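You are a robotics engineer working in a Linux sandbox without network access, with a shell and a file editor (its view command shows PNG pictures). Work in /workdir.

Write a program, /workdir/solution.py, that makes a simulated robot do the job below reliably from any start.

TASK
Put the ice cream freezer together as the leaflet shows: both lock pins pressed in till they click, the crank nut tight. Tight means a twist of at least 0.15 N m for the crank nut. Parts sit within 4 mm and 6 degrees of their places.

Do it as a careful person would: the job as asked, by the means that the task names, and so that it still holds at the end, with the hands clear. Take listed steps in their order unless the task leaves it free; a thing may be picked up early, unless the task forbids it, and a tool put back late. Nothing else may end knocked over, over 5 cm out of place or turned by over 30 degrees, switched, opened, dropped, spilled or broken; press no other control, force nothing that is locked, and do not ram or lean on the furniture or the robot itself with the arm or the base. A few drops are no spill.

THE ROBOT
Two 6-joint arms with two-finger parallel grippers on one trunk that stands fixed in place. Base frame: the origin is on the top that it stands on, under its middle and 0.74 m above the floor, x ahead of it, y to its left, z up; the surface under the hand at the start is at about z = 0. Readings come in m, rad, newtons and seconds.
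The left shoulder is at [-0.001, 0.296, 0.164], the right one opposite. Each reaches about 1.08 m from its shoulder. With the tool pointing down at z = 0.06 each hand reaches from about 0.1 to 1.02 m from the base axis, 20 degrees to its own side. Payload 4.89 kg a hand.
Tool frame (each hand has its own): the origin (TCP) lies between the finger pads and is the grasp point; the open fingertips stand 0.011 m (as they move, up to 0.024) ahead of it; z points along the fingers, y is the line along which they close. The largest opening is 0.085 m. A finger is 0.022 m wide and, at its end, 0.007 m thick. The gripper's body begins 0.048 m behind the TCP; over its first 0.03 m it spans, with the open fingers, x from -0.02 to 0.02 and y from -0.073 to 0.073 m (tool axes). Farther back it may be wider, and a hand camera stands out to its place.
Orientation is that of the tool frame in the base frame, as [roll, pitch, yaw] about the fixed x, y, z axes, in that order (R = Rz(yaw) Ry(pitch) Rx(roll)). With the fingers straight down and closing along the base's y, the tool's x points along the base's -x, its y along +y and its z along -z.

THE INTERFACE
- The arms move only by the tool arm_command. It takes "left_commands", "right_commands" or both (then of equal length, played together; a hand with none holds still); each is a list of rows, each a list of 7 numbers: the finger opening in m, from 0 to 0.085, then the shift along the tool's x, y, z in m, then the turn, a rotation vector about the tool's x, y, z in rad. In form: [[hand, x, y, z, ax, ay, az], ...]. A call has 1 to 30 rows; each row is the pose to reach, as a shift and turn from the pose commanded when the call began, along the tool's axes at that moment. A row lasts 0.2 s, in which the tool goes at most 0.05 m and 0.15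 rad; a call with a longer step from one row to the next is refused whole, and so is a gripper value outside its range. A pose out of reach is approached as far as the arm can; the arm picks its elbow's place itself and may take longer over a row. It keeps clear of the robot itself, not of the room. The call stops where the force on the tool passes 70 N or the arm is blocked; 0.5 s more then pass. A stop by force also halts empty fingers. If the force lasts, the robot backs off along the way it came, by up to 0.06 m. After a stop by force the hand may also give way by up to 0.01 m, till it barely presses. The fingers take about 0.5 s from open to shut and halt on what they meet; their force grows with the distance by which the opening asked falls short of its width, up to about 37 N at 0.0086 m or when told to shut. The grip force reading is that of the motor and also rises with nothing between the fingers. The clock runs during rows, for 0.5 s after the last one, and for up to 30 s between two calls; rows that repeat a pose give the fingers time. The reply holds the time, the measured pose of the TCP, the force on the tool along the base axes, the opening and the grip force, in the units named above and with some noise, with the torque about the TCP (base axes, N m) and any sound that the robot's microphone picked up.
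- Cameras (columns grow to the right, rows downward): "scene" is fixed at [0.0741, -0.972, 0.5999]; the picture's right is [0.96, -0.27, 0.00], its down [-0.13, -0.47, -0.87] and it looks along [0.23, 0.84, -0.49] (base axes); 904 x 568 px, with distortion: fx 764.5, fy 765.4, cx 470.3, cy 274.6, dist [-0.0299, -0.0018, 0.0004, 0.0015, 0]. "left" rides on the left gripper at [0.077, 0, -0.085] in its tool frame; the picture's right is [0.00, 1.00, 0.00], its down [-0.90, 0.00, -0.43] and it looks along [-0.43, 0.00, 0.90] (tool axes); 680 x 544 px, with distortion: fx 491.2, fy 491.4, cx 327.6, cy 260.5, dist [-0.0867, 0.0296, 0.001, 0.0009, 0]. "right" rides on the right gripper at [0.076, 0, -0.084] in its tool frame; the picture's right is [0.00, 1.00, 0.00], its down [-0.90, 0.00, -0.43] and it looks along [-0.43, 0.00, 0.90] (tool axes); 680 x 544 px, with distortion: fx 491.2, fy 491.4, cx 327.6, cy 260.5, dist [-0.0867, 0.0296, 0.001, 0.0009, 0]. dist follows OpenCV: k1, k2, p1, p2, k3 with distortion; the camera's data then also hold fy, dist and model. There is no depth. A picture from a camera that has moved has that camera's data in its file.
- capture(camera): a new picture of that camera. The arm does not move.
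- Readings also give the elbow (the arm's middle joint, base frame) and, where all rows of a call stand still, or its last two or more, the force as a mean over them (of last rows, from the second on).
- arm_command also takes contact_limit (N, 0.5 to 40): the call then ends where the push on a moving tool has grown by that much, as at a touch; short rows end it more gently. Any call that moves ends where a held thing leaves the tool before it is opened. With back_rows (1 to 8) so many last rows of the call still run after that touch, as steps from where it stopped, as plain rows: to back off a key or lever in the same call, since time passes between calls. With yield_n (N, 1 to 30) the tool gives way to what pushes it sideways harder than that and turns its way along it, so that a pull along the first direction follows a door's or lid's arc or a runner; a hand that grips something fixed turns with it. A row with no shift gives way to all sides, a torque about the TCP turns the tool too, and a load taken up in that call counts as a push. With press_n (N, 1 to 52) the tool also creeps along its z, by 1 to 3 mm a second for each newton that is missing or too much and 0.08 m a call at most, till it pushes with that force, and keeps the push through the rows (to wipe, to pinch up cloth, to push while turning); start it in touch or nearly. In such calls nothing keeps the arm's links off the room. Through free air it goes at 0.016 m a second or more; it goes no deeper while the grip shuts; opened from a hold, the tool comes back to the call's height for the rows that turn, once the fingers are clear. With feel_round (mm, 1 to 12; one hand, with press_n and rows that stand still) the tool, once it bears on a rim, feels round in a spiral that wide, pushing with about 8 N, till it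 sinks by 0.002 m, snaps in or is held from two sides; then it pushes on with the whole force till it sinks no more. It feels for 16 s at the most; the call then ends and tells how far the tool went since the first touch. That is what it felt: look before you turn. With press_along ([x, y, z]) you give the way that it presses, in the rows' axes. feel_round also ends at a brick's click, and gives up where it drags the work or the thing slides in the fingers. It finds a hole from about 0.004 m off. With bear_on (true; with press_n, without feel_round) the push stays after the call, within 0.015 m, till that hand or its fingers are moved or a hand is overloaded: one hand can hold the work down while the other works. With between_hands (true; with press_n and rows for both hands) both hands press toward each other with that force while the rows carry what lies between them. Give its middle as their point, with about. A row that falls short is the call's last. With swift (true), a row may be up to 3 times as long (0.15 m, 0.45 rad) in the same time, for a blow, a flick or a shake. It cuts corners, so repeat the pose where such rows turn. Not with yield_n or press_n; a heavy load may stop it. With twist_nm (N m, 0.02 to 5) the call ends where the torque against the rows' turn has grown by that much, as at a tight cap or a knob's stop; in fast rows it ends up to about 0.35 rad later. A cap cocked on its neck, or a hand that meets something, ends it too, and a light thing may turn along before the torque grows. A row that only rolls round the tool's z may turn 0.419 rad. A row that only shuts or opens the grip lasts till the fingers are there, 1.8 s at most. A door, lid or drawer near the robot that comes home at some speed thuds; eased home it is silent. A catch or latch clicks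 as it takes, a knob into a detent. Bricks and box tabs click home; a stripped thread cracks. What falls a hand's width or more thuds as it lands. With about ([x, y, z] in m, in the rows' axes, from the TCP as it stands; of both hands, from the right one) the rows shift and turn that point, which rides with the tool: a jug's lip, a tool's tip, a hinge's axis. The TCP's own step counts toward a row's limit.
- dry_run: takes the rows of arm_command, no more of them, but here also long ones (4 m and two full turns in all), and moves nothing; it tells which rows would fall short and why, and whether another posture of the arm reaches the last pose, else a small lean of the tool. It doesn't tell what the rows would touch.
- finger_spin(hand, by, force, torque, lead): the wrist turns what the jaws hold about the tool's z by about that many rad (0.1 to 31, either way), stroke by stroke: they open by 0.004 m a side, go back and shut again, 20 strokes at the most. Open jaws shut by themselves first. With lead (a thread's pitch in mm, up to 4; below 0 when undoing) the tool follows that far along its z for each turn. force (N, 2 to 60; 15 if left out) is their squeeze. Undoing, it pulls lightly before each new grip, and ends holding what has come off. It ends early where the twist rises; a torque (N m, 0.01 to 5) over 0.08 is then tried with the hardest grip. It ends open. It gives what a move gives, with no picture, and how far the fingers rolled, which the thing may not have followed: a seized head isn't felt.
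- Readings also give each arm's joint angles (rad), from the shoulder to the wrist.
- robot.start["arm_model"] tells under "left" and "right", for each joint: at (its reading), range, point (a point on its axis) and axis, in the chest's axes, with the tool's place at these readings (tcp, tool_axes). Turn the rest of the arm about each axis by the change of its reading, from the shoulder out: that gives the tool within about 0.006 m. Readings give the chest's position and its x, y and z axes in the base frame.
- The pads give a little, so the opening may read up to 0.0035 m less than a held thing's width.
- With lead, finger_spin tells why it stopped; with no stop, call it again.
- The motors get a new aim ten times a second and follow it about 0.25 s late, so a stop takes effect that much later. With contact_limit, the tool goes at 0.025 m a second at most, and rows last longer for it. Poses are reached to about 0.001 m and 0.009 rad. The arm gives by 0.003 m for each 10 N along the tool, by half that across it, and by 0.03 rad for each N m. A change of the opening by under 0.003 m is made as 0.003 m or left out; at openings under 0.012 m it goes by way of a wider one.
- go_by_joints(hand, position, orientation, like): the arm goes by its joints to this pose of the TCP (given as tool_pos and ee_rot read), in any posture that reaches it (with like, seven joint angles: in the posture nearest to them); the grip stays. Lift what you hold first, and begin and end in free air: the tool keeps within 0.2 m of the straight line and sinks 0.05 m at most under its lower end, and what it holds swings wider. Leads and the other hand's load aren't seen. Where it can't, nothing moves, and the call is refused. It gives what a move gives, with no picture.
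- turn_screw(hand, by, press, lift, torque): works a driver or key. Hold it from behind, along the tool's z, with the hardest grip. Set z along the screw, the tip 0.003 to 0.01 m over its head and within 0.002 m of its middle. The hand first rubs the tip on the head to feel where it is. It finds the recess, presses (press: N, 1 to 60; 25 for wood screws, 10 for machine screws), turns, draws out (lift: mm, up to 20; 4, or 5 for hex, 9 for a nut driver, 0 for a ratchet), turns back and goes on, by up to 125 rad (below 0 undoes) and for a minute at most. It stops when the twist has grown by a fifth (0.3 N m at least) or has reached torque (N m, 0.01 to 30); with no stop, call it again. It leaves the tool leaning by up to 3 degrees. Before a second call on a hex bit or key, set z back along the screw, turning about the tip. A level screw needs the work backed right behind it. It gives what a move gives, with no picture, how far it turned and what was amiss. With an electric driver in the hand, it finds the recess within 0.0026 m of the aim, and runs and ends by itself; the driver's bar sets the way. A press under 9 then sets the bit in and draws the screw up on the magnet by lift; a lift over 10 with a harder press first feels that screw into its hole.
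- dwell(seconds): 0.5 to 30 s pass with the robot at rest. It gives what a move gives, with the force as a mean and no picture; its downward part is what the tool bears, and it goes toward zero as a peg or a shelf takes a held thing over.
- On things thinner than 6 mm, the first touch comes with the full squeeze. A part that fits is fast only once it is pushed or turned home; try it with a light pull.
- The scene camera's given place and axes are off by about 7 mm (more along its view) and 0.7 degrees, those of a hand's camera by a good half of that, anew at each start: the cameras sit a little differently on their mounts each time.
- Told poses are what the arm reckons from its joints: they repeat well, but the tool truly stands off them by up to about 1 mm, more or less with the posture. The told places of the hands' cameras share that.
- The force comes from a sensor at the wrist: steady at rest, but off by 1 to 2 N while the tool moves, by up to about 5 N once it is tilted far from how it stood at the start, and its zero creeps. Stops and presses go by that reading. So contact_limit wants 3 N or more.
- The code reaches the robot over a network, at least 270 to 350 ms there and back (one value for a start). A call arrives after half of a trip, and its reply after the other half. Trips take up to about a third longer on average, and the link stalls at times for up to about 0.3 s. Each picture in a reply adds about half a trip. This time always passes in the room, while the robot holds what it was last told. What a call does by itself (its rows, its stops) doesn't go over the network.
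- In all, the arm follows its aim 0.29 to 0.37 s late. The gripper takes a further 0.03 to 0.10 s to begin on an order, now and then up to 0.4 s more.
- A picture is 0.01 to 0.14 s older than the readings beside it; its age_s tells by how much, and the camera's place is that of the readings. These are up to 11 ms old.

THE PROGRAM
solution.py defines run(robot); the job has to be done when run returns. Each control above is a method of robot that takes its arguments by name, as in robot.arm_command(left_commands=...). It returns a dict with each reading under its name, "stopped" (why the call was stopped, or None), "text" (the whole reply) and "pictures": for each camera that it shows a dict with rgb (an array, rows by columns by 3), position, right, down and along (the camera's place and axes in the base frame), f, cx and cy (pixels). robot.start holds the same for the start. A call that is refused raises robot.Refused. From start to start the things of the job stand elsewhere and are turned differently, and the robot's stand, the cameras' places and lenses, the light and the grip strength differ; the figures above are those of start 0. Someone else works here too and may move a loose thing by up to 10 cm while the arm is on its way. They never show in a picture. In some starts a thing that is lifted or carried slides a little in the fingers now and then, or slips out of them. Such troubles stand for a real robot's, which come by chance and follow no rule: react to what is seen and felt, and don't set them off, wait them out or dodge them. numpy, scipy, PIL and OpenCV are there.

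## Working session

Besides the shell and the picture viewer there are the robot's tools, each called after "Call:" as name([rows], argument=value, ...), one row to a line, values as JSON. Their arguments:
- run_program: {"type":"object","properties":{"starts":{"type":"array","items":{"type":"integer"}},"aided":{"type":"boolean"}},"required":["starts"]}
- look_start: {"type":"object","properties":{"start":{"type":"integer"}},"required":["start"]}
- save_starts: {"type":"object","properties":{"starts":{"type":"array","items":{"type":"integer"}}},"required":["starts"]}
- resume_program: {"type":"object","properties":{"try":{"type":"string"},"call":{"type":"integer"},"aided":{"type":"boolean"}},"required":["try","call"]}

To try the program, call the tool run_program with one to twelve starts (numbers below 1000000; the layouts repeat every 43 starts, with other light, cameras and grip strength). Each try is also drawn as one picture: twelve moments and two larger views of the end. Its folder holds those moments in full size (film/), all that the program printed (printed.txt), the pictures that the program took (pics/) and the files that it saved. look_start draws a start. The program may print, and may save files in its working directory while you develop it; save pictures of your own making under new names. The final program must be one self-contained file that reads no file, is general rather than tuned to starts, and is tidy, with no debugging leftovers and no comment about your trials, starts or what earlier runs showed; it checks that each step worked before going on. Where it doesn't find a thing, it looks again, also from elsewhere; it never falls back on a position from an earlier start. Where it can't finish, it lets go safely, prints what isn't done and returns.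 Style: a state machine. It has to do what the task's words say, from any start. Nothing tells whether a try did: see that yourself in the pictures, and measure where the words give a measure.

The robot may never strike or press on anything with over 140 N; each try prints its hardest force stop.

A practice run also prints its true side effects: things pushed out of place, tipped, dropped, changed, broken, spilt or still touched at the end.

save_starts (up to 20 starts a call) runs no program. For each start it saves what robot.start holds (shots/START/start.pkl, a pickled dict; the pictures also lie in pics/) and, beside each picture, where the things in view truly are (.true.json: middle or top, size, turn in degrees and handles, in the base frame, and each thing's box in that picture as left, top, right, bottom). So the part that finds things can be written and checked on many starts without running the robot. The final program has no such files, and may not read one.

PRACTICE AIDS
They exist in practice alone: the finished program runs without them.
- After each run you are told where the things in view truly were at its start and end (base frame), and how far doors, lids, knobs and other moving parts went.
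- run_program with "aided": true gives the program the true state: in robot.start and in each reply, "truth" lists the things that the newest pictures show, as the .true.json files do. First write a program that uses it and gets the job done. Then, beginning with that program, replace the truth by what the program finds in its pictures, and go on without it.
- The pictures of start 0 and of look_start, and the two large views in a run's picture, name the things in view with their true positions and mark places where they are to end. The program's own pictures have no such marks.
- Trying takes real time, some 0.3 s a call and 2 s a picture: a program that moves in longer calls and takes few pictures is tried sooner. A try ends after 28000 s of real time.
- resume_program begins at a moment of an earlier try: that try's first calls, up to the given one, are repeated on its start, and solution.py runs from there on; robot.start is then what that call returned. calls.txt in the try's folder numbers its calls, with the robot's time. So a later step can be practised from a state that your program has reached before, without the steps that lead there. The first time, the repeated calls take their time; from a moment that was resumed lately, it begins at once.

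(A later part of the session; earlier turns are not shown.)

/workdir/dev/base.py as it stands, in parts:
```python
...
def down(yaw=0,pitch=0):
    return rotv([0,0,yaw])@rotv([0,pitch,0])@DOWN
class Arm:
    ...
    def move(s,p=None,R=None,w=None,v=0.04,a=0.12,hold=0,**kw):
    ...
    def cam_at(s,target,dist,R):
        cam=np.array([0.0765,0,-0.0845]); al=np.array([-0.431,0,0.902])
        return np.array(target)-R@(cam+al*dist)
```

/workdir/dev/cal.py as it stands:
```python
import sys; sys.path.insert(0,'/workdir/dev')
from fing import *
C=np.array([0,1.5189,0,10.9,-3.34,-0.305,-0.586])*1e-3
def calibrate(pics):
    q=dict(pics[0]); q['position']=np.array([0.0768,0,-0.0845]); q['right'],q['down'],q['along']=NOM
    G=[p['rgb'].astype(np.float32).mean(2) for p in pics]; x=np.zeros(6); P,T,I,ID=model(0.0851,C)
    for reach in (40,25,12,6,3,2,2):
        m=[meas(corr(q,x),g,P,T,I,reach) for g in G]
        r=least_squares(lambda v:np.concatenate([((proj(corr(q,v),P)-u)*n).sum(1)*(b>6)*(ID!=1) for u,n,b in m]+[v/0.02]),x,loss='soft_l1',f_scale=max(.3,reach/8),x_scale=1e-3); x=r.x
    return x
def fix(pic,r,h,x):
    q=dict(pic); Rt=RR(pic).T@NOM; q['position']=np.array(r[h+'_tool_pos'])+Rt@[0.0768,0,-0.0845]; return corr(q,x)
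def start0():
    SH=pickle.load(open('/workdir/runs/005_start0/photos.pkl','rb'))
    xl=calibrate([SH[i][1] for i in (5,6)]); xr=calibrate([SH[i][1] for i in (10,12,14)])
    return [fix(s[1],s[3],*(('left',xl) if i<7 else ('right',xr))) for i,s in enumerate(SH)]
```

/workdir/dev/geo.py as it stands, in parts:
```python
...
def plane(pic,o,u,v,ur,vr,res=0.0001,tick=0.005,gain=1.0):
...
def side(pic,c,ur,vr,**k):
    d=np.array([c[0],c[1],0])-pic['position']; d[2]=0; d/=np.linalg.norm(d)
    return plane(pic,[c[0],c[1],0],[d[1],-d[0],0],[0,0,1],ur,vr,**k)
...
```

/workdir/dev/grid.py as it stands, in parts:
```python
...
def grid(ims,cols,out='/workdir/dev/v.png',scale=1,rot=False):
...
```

View /workdir/dev/v.png

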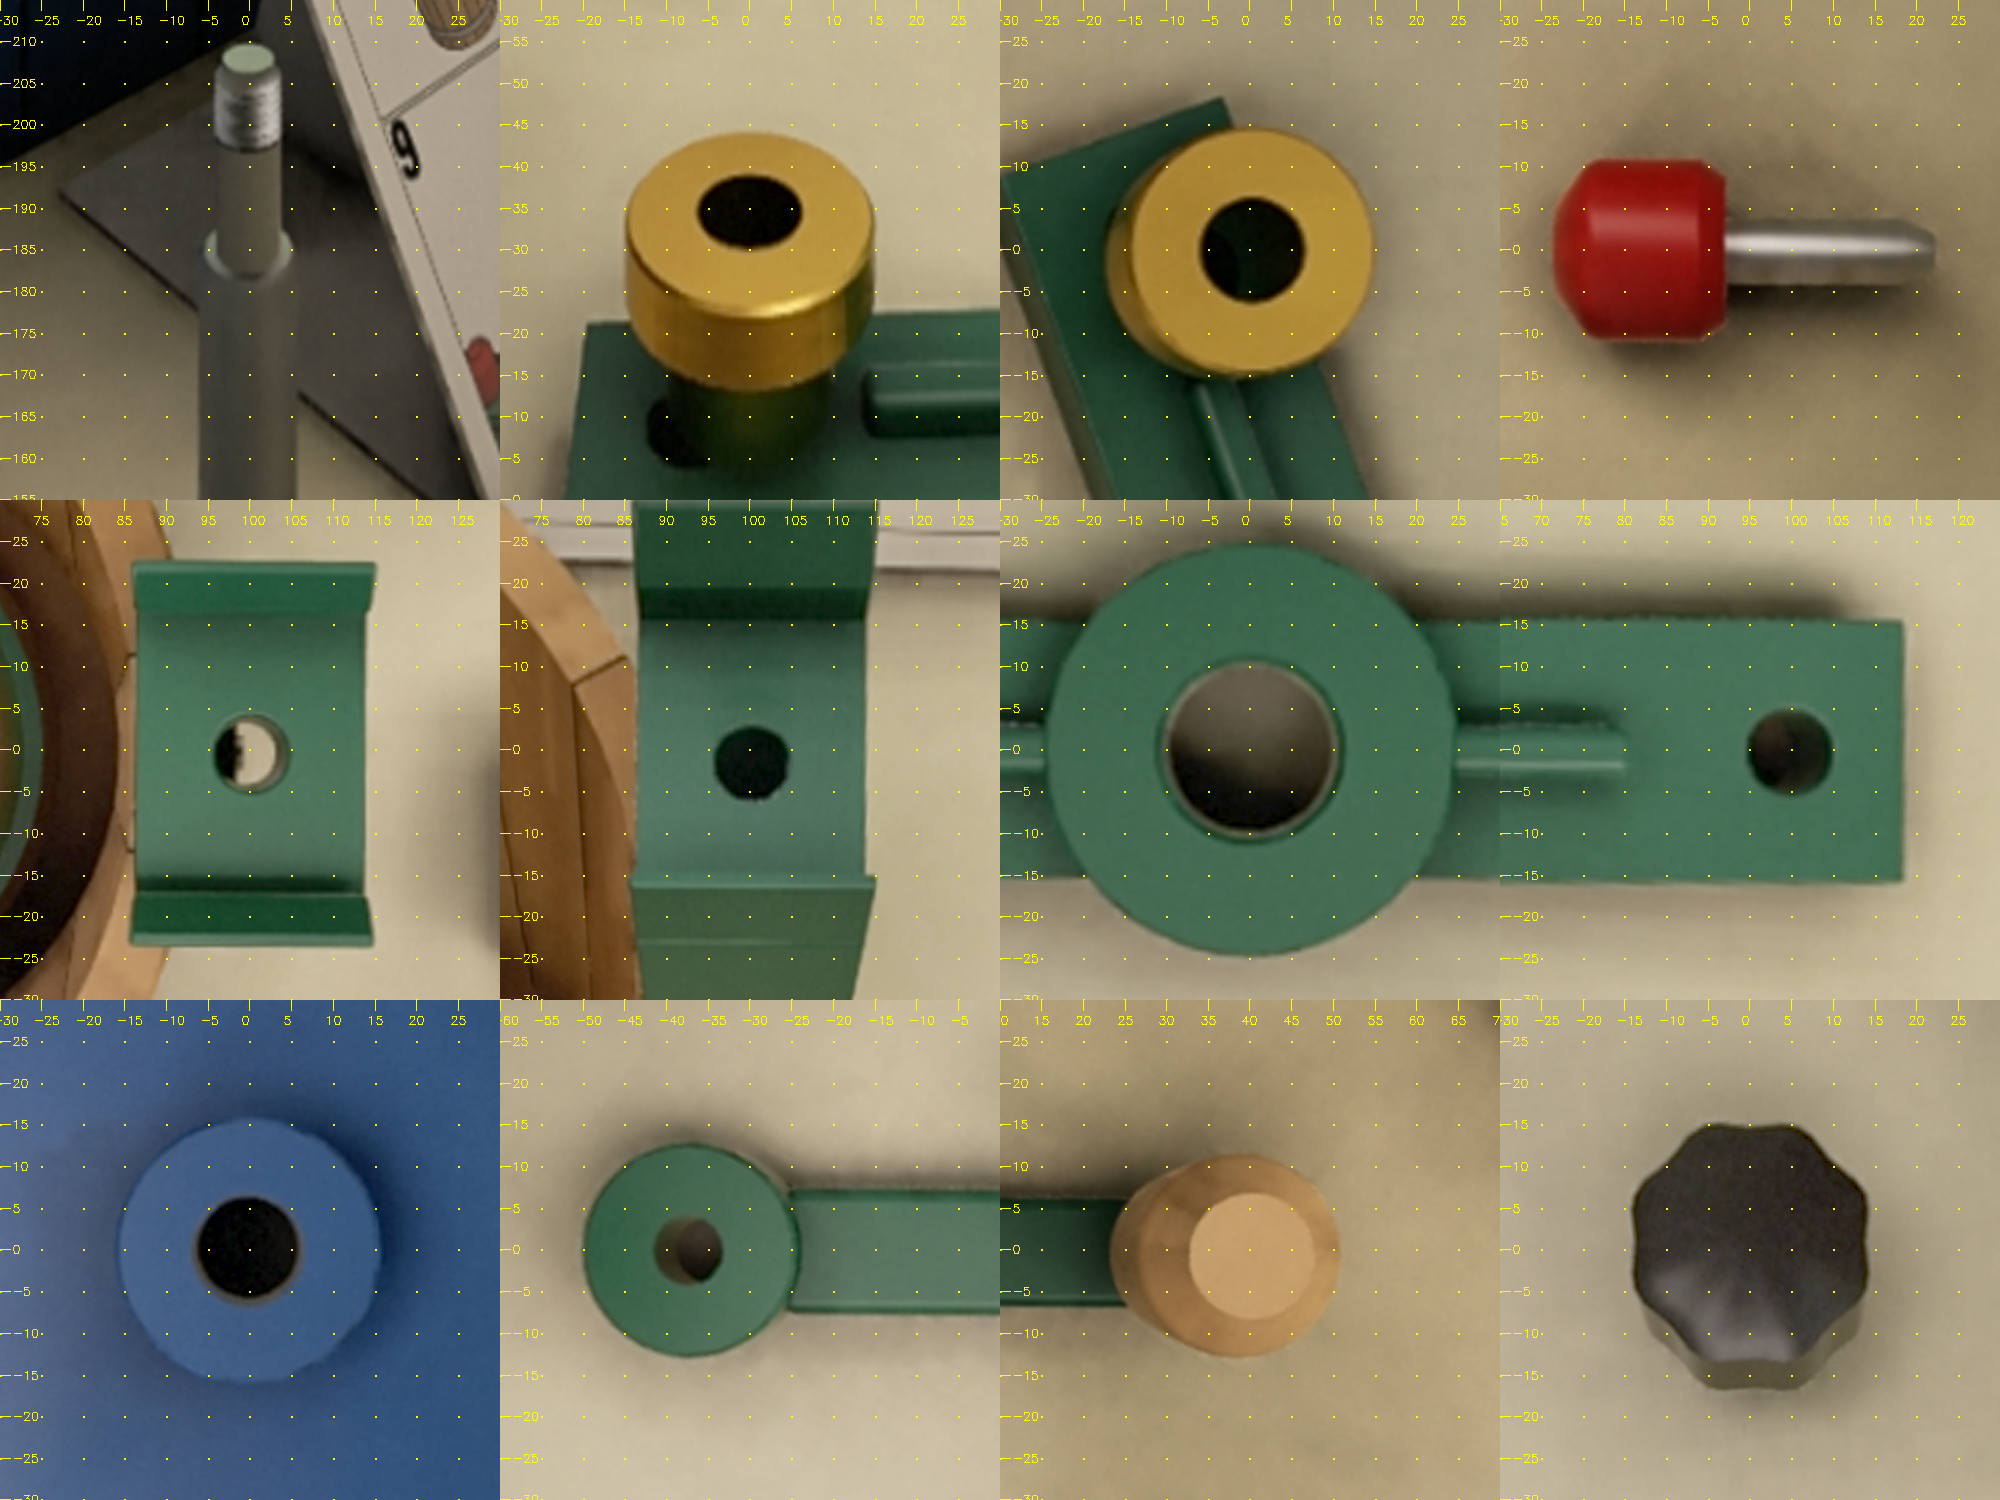

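```bash
cd /workdir
cat dev/base.py dev/kin.py - > solution.py <<'E'
SH=[]
def snap(robot,A,tag,r):
    c=robot.capture(camera=A.n); SH.append((tag,A.n,c['pictures'][A.n],{k:v for k,v in r.items() if k not in('truth','text')},c['truth']))
def run(robot):
    L=Arm(robot,'left'); R=Arm(robot,'right')
    T={t['name']:t for t in robot.start['truth']}
    L.move([0.45,0.45,0.42]); R.move([0.45,-0.45,0.42])
    for A,s in ((L,1),(R,-1)):
        r=A.move([0.45,0.3*s,0.35],down(0,0.5),hold=2); snap(robot,A,'cal',r); A.move([0.45,0.45*s,0.42],down())
    def show(A,B,name,off,ztip,w0,w1,yaw,zc):
        s=1 if A is L else -1
        t=T[name]; a=np.radians(t['yaw']); c=np.array(t['centre']); c[:2]+=off*np.array([np.cos(a),np.sin(a)]) if name!='cream can' else [0,off]
        Q=down(yaw); p=np.array([c[0],c[1],ztip+0.024])
        A.move([p[0],p[1],0.4],Q,w=w0); A.move(p+[0,0,0.03]); A.move(p,v=0.01,hold=1)
        r=A.move(w=w1,hold=5); print(name,r[A.n+'_width'],r[A.n+'_finger_force'],r[A.n+'_ft_force'])
        A.move(p+[0,0,0.02],v=0.01); A.move([p[0],p[1],0.46]); r=A.move([0.45,0.0,0.46],hold=3); print('  held',r[A.n+'_width'],r[A.n+'_ft_force'],r[A.n+'_torque'])
        snap(robot,A,name+' own',r)
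        tgt=np.array([0.45,-off if name=='cream can' else 0,0.46-p[2]+zc])
        for pitch in (-1.125,-1.6):
            V=down(s*1.0,pitch); r=B.move(B.cam_at(tgt,0.26 if name in('dasher','cream can') else 0.19,V),V,hold=2); snap(robot,B,name,r); print('  ',r[B.n+'_tool_pos'],B.p)
        B.move([0.45,-0.45*s,0.42],down())
        A.move([p[0],p[1],0.46]); A.move(p+[0,0,0.02]); A.move(p,v=0.005,hold=1); A.move(w=w0,hold=4); A.move([p[0],p[1],0.42])
        A.move([0.45,0.45*s,0.42],down())
    show(R,L,'freezer crank',-0.0373,0.002,0.045,0,-1.43,0.02)
    show(R,L,'crank nut',0,0.011,0.05,0,0.59,0.01)
    show(L,R,'can lid',0,0.017,0.055,0,0,0.015)
    show(L,R,'dasher',0,0.16,0.04,0,0,0.08)
    show(L,R,'cream can',0.0445,0.128-0.025,0.03,0,0,0.06)
    V=down(1.0,-0.7); r=R.move([0.3,-0.2,0.4],V); r=R.move(R.cam_at([0.28,0.14,0.10],0.36,V),V,hold=2); snap(robot,R,'tub',r)
    pickle.dump((SH,robot.start),open('photos.pkl','wb'))
E
```

```text
(no output)
```

Call:
run_program(starts=[10], aided=true)

```text
start 10: the program ran to its end; ended at 226 s after 106 calls; force stops 0; side effects: none; picture: runs/008_start10/film.png
truly, at the start (base frame, m): freezer tub middle [0.283, 0.136, 0.094], turned -165.0 degrees; cream can middle [0.492, 0.314, 0.064], turned -89.0 degrees; dasher middle [0.449, 0.482, 0.104], turned -15.0 degrees; can lid middle [0.317, 0.45, 0.015], turned -95.0 degrees; freezer bridge middle [0.185, -0.357, 0.009], turned 82.0 degrees; bearing bush middle [0.24, -0.034, 0.012], turned -149.0 degrees; freezer crank middle [0.448, -0.278, 0.026], turned -82.0 degrees; lock pin middle [0.505, -0.135, 0.011], turned 15.0 degrees; lock pin middle [0.22, -0.164, 0.011], turned -61.0 degrees; crank nut middle [0.295, -0.167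, 0.012], turned 34.0 degrees; leaflet middle [0.667, 0.119, 0.133], turned -93.0 degrees
truly, at the end (base frame, m): freezer tub middle [0.283, 0.136, 0.094], turned -165.0 degrees; cream can middle [0.491, 0.314, 0.064], turned -89.0 degrees; dasher middle [0.449, 0.481, 0.104], turned -14.0 degrees; can lid middle [0.317, 0.449, 0.015], turned -95.0 degrees; freezer bridge middle [0.185, -0.357, 0.009], turned 82.0 degrees; bearing bush middle [0.24, -0.034, 0.012], turned -149.0 degrees; freezer crank middle [0.448, -0.278, 0.026], turned -82.0 degrees; lock pin middle [0.505, -0.135, 0.011], turned 15.0 degrees; pin holder middle [0.375, -0.13, 0.015], turned -90.0 degrees; leaflet middle [0.667, 0.119, 0.133], turned -93.0 degrees
freezer crank 0.0248 38.3 [0.0, 0.2, 1.0]
  held 0.0248 [0.8, 0.1, -1.1] [0.04, 0.09, 0.01]
   [0.4056, 0.0675, 0.4865] [0.4064 0.0679 0.4866]
   [0.4032, 0.0724, 0.446] [0.4032 0.0729 0.4461]
crank nut 0.0299 38.0 [0.2, -0.2, 0.2]
  held 0.0299 [-0.3, -0.5, -0.1] [0.06, -0.06, 0.0]
   [0.4058, 0.0671, 0.4673] [0.4064 0.0679 0.4676]
   [0.4037, 0.0722, 0.4268] [0.4032 0.0729 0.4271]
can lid 0.0316 37.2 [0.2, -0.4, 0.3]
  held 0.0316 [-0.2, -0.2, -0.4] [0.0, -0.01, 0.0]
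   [0.4059, -0.0684, 0.4671] [ 0.4064 -0.0679  0.4666]
   [0.4036, -0.0735, 0.4263] [ 0.4032 -0.0729  0.4261]
dasher 0.0119 37.7 [-0.1, -0.4, 1.1]
  held 0.0119 [0.3, -0.2, -1.3] [0.01, 0.05, 0.0]
   [0.3685, -0.1268, 0.3893] [ 0.3686 -0.1268  0.3886]
   [0.3699, -0.1256, 0.3166] [ 0.3695 -0.1253  0.3161]
cream can 0.0044 35.5 [0.2, 0.6, 0.8]
  held 0.0044 [-0.1, 0.0, -1.5] [0.07, -0.02, 0.0]
   [0.3493, -0.1214, 0.3136] [ 0.3686 -0.1713  0.4256]
   [0.3506, -0.1206, 0.3135] [ 0.3695 -0.1698  0.3531]
```

```bash
cd /workdir; python3 - <<'E'
import sys; sys.path.insert(0,'dev')
from cal import *
SH,st=pickle.load(open('runs/008_start10/photos.pkl','rb'))
X={a[1]:calibrate([a[2]]) for a in SH if a[0]=='cal'}; print(X)
ims=[]
for a in SH[2:]:
    im=cv2.rotate(a[2]['rgb'][:,:,::-1],cv2.ROTATE_180); im=(255*(im/255.)**0.7).astype(np.uint8); ims.append(im)
    t=[t for t in a[4] if t['name']==a[0].replace(' own','')]
    if t and 'own' in a[0]: print(t[0]['name'],t[0]['centre'],t[0]['tilt'],t[0]['yaw'],a[3][a[1]+'_tool_pos'])
grid([ims[i] for i in (0,1,2,3,4,5,6,7,8,9,10,11,12,13,15)],5,scale=0.6)
E
```

```text
{'left': array([ 0.0049,  0.0002, -0.0027, -0.0077,  0.0052,  0.0047]), 'right': array([ 0.0025,  0.001 , -0.0033, -0.0031,  0.0025,  0.0049])}
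freezer crank [0.456, -0.037, 0.459] 0 -82.0 [0.4506, -0.0002, 0.4599]
crank nut [0.45, 0.0, 0.437] 0 34.0 [0.4502, -0.0005, 0.4606]
can lid [0.449, -0.001, 0.434] 0 -95.0 [0.4499, -0.0008, 0.4599]
dasher [0.45, -0.001, 0.38] 0 -14.0 [0.4497, -0.0007, 0.46]
cream can [0.45, -0.044, 0.396] 0 -89.0 [0.4498, -0.0006, 0.4601]
```

View /workdir/dev/v.png

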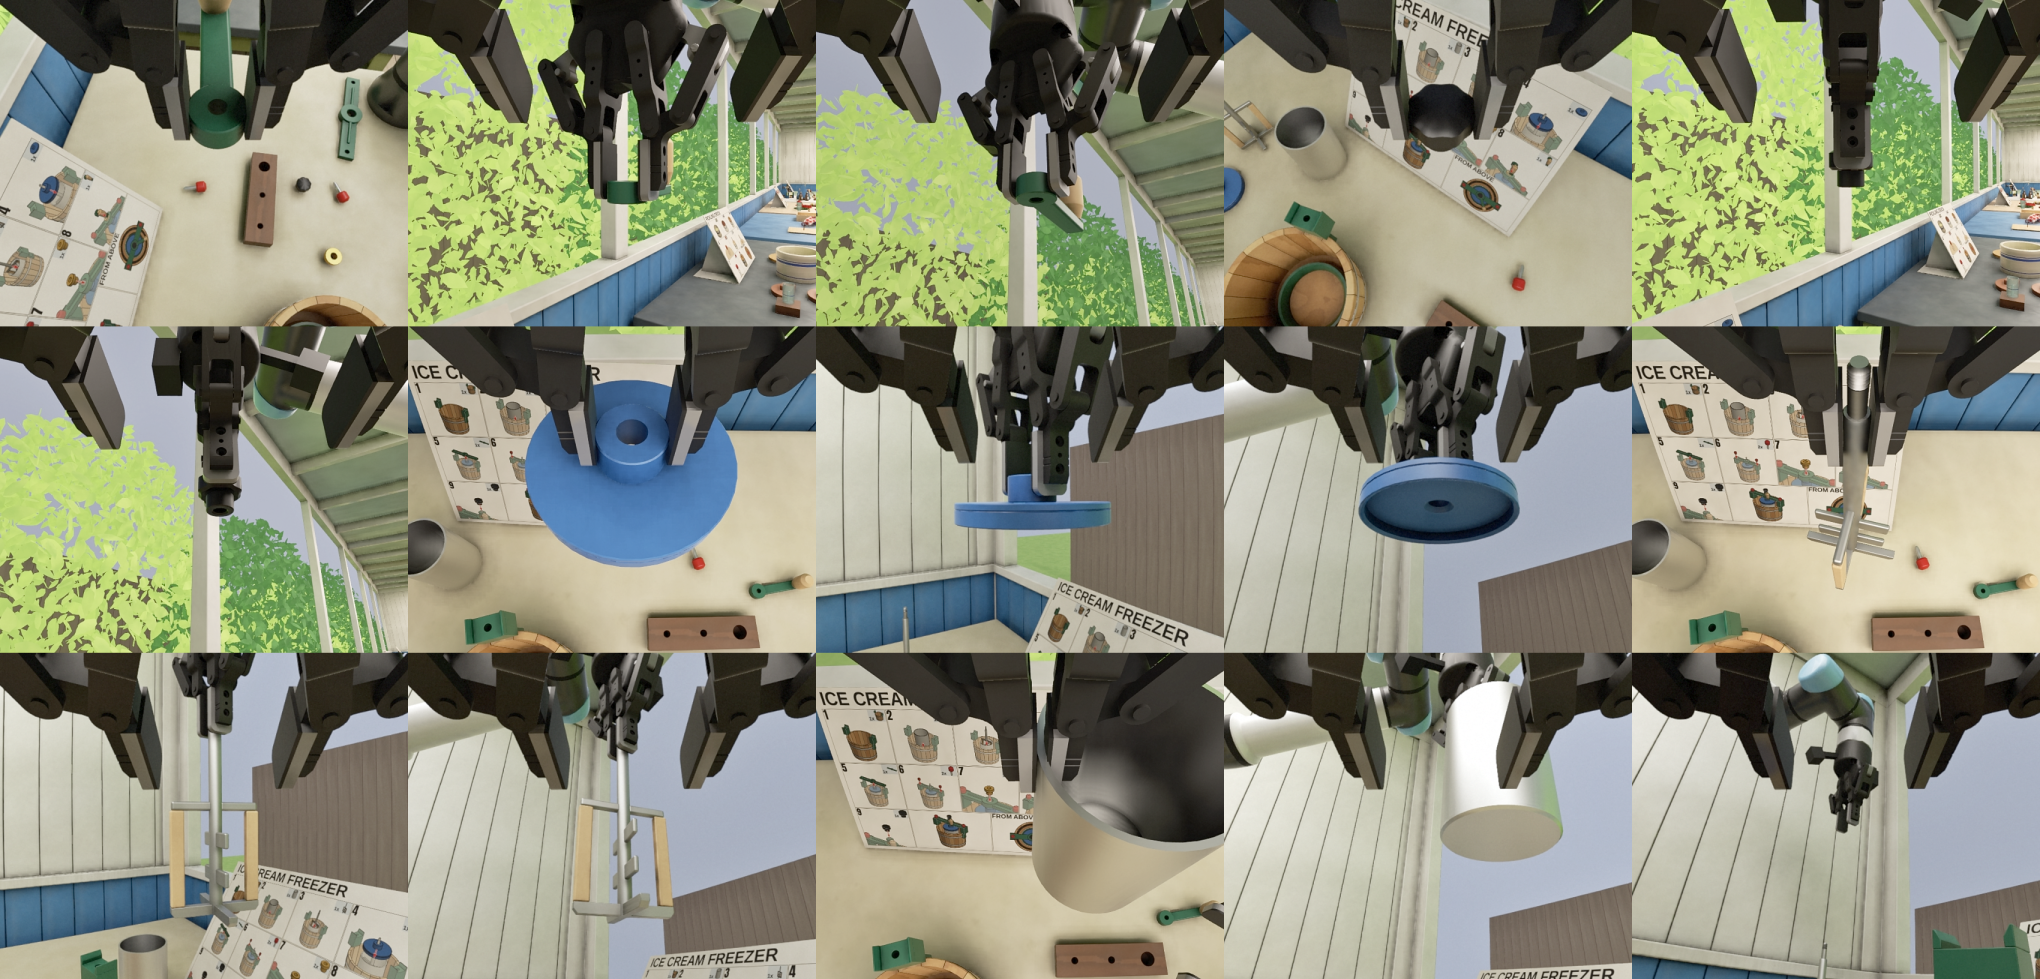

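```bash
cd /workdir; python3 - <<'E'
import sys; sys.path.insert(0,'dev')
from cal import *
SH,st=pickle.load(open('runs/008_start10/photos.pkl','rb'))
X={a[1]:calibrate([a[2]]) for a in SH if a[0]=='cal'}
P=[fix(a[2],a[3],a[1],X[a[1]]) for a in SH[2:]]
def sd(p,c,z0,ur,vr,**k):
    d=np.array([c[0],c[1],0])-p['position']; d[2]=0; d/=np.linalg.norm(d)
    return plane(p,[c[0],c[1],z0],[d[1],-d[0],0],[0,0,1],ur,vr,**k)
k=dict(res=0.00014,gain=2)
a=np.radians(-14); P0=start0()
ims=[sd(P[1],[.45,0],0.434,(-.035,.035),(-.01,.06),**k),sd(P[4],[.45,0],0.425,(-.035,.035),(-.01,.06),**k),sd(P[7],[.449,-.001],0.419,(-.01,.06),(-.01,.06),**k),
plane(P[10],[.45,-.001,0.276],[np.cos(a),np.sin(a),0],[0,0,1],(-.06,.06),(-.01,.11),res=.00024,tick=.01),
plane(P[10],[.45,-.001,0.276],[-np.sin(a),np.cos(a),0],[0,0,1],(-.06,.06),(-.01,.11),res=.00024,tick=.01),
plane(P[8],[.449,-.001,0.419],[1,0,0],[0,1,0],(-.06,.06),(-.06,.06),res=.00024,tick=.01,gain=2),
top(P0[4],[.424,.154],0.128,(-.01,.06),(-.035,.035),res=.00014,gain=1.3),
top(P0[7],[.4,-.075],0.14,(0,.125),(-.06,.06),res=.00025,tick=.01,gain=1.5),
]
st=pickle.load(open('shots/4/start.pkl','rb'))
ims+=[side(st['pictures']['scene'],[.22,.01],(-.125,.125),(-.04,.21),res=.0005,tick=.02)]
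ims+=[top(P0[13],[.375,-.33],0.03,(-.1,.1),(-.1,.1),yaw=-90,res=.0004,tick=.02,gain=1.5), plane(P[2],[.45,0,.434],[np.cos(-1.43),np.sin(-1.43),0],[0,0,1],(-.02,.10),(-.03,.09),res=.00024,tick=.01,gain=2),
top(P0[0],[.532,.303],0.09,(-.06,.06),(-.06,.06),yaw=-166,res=.00024,tick=.01)]
grid(ims,4)
E
```

```text
(no output)
```

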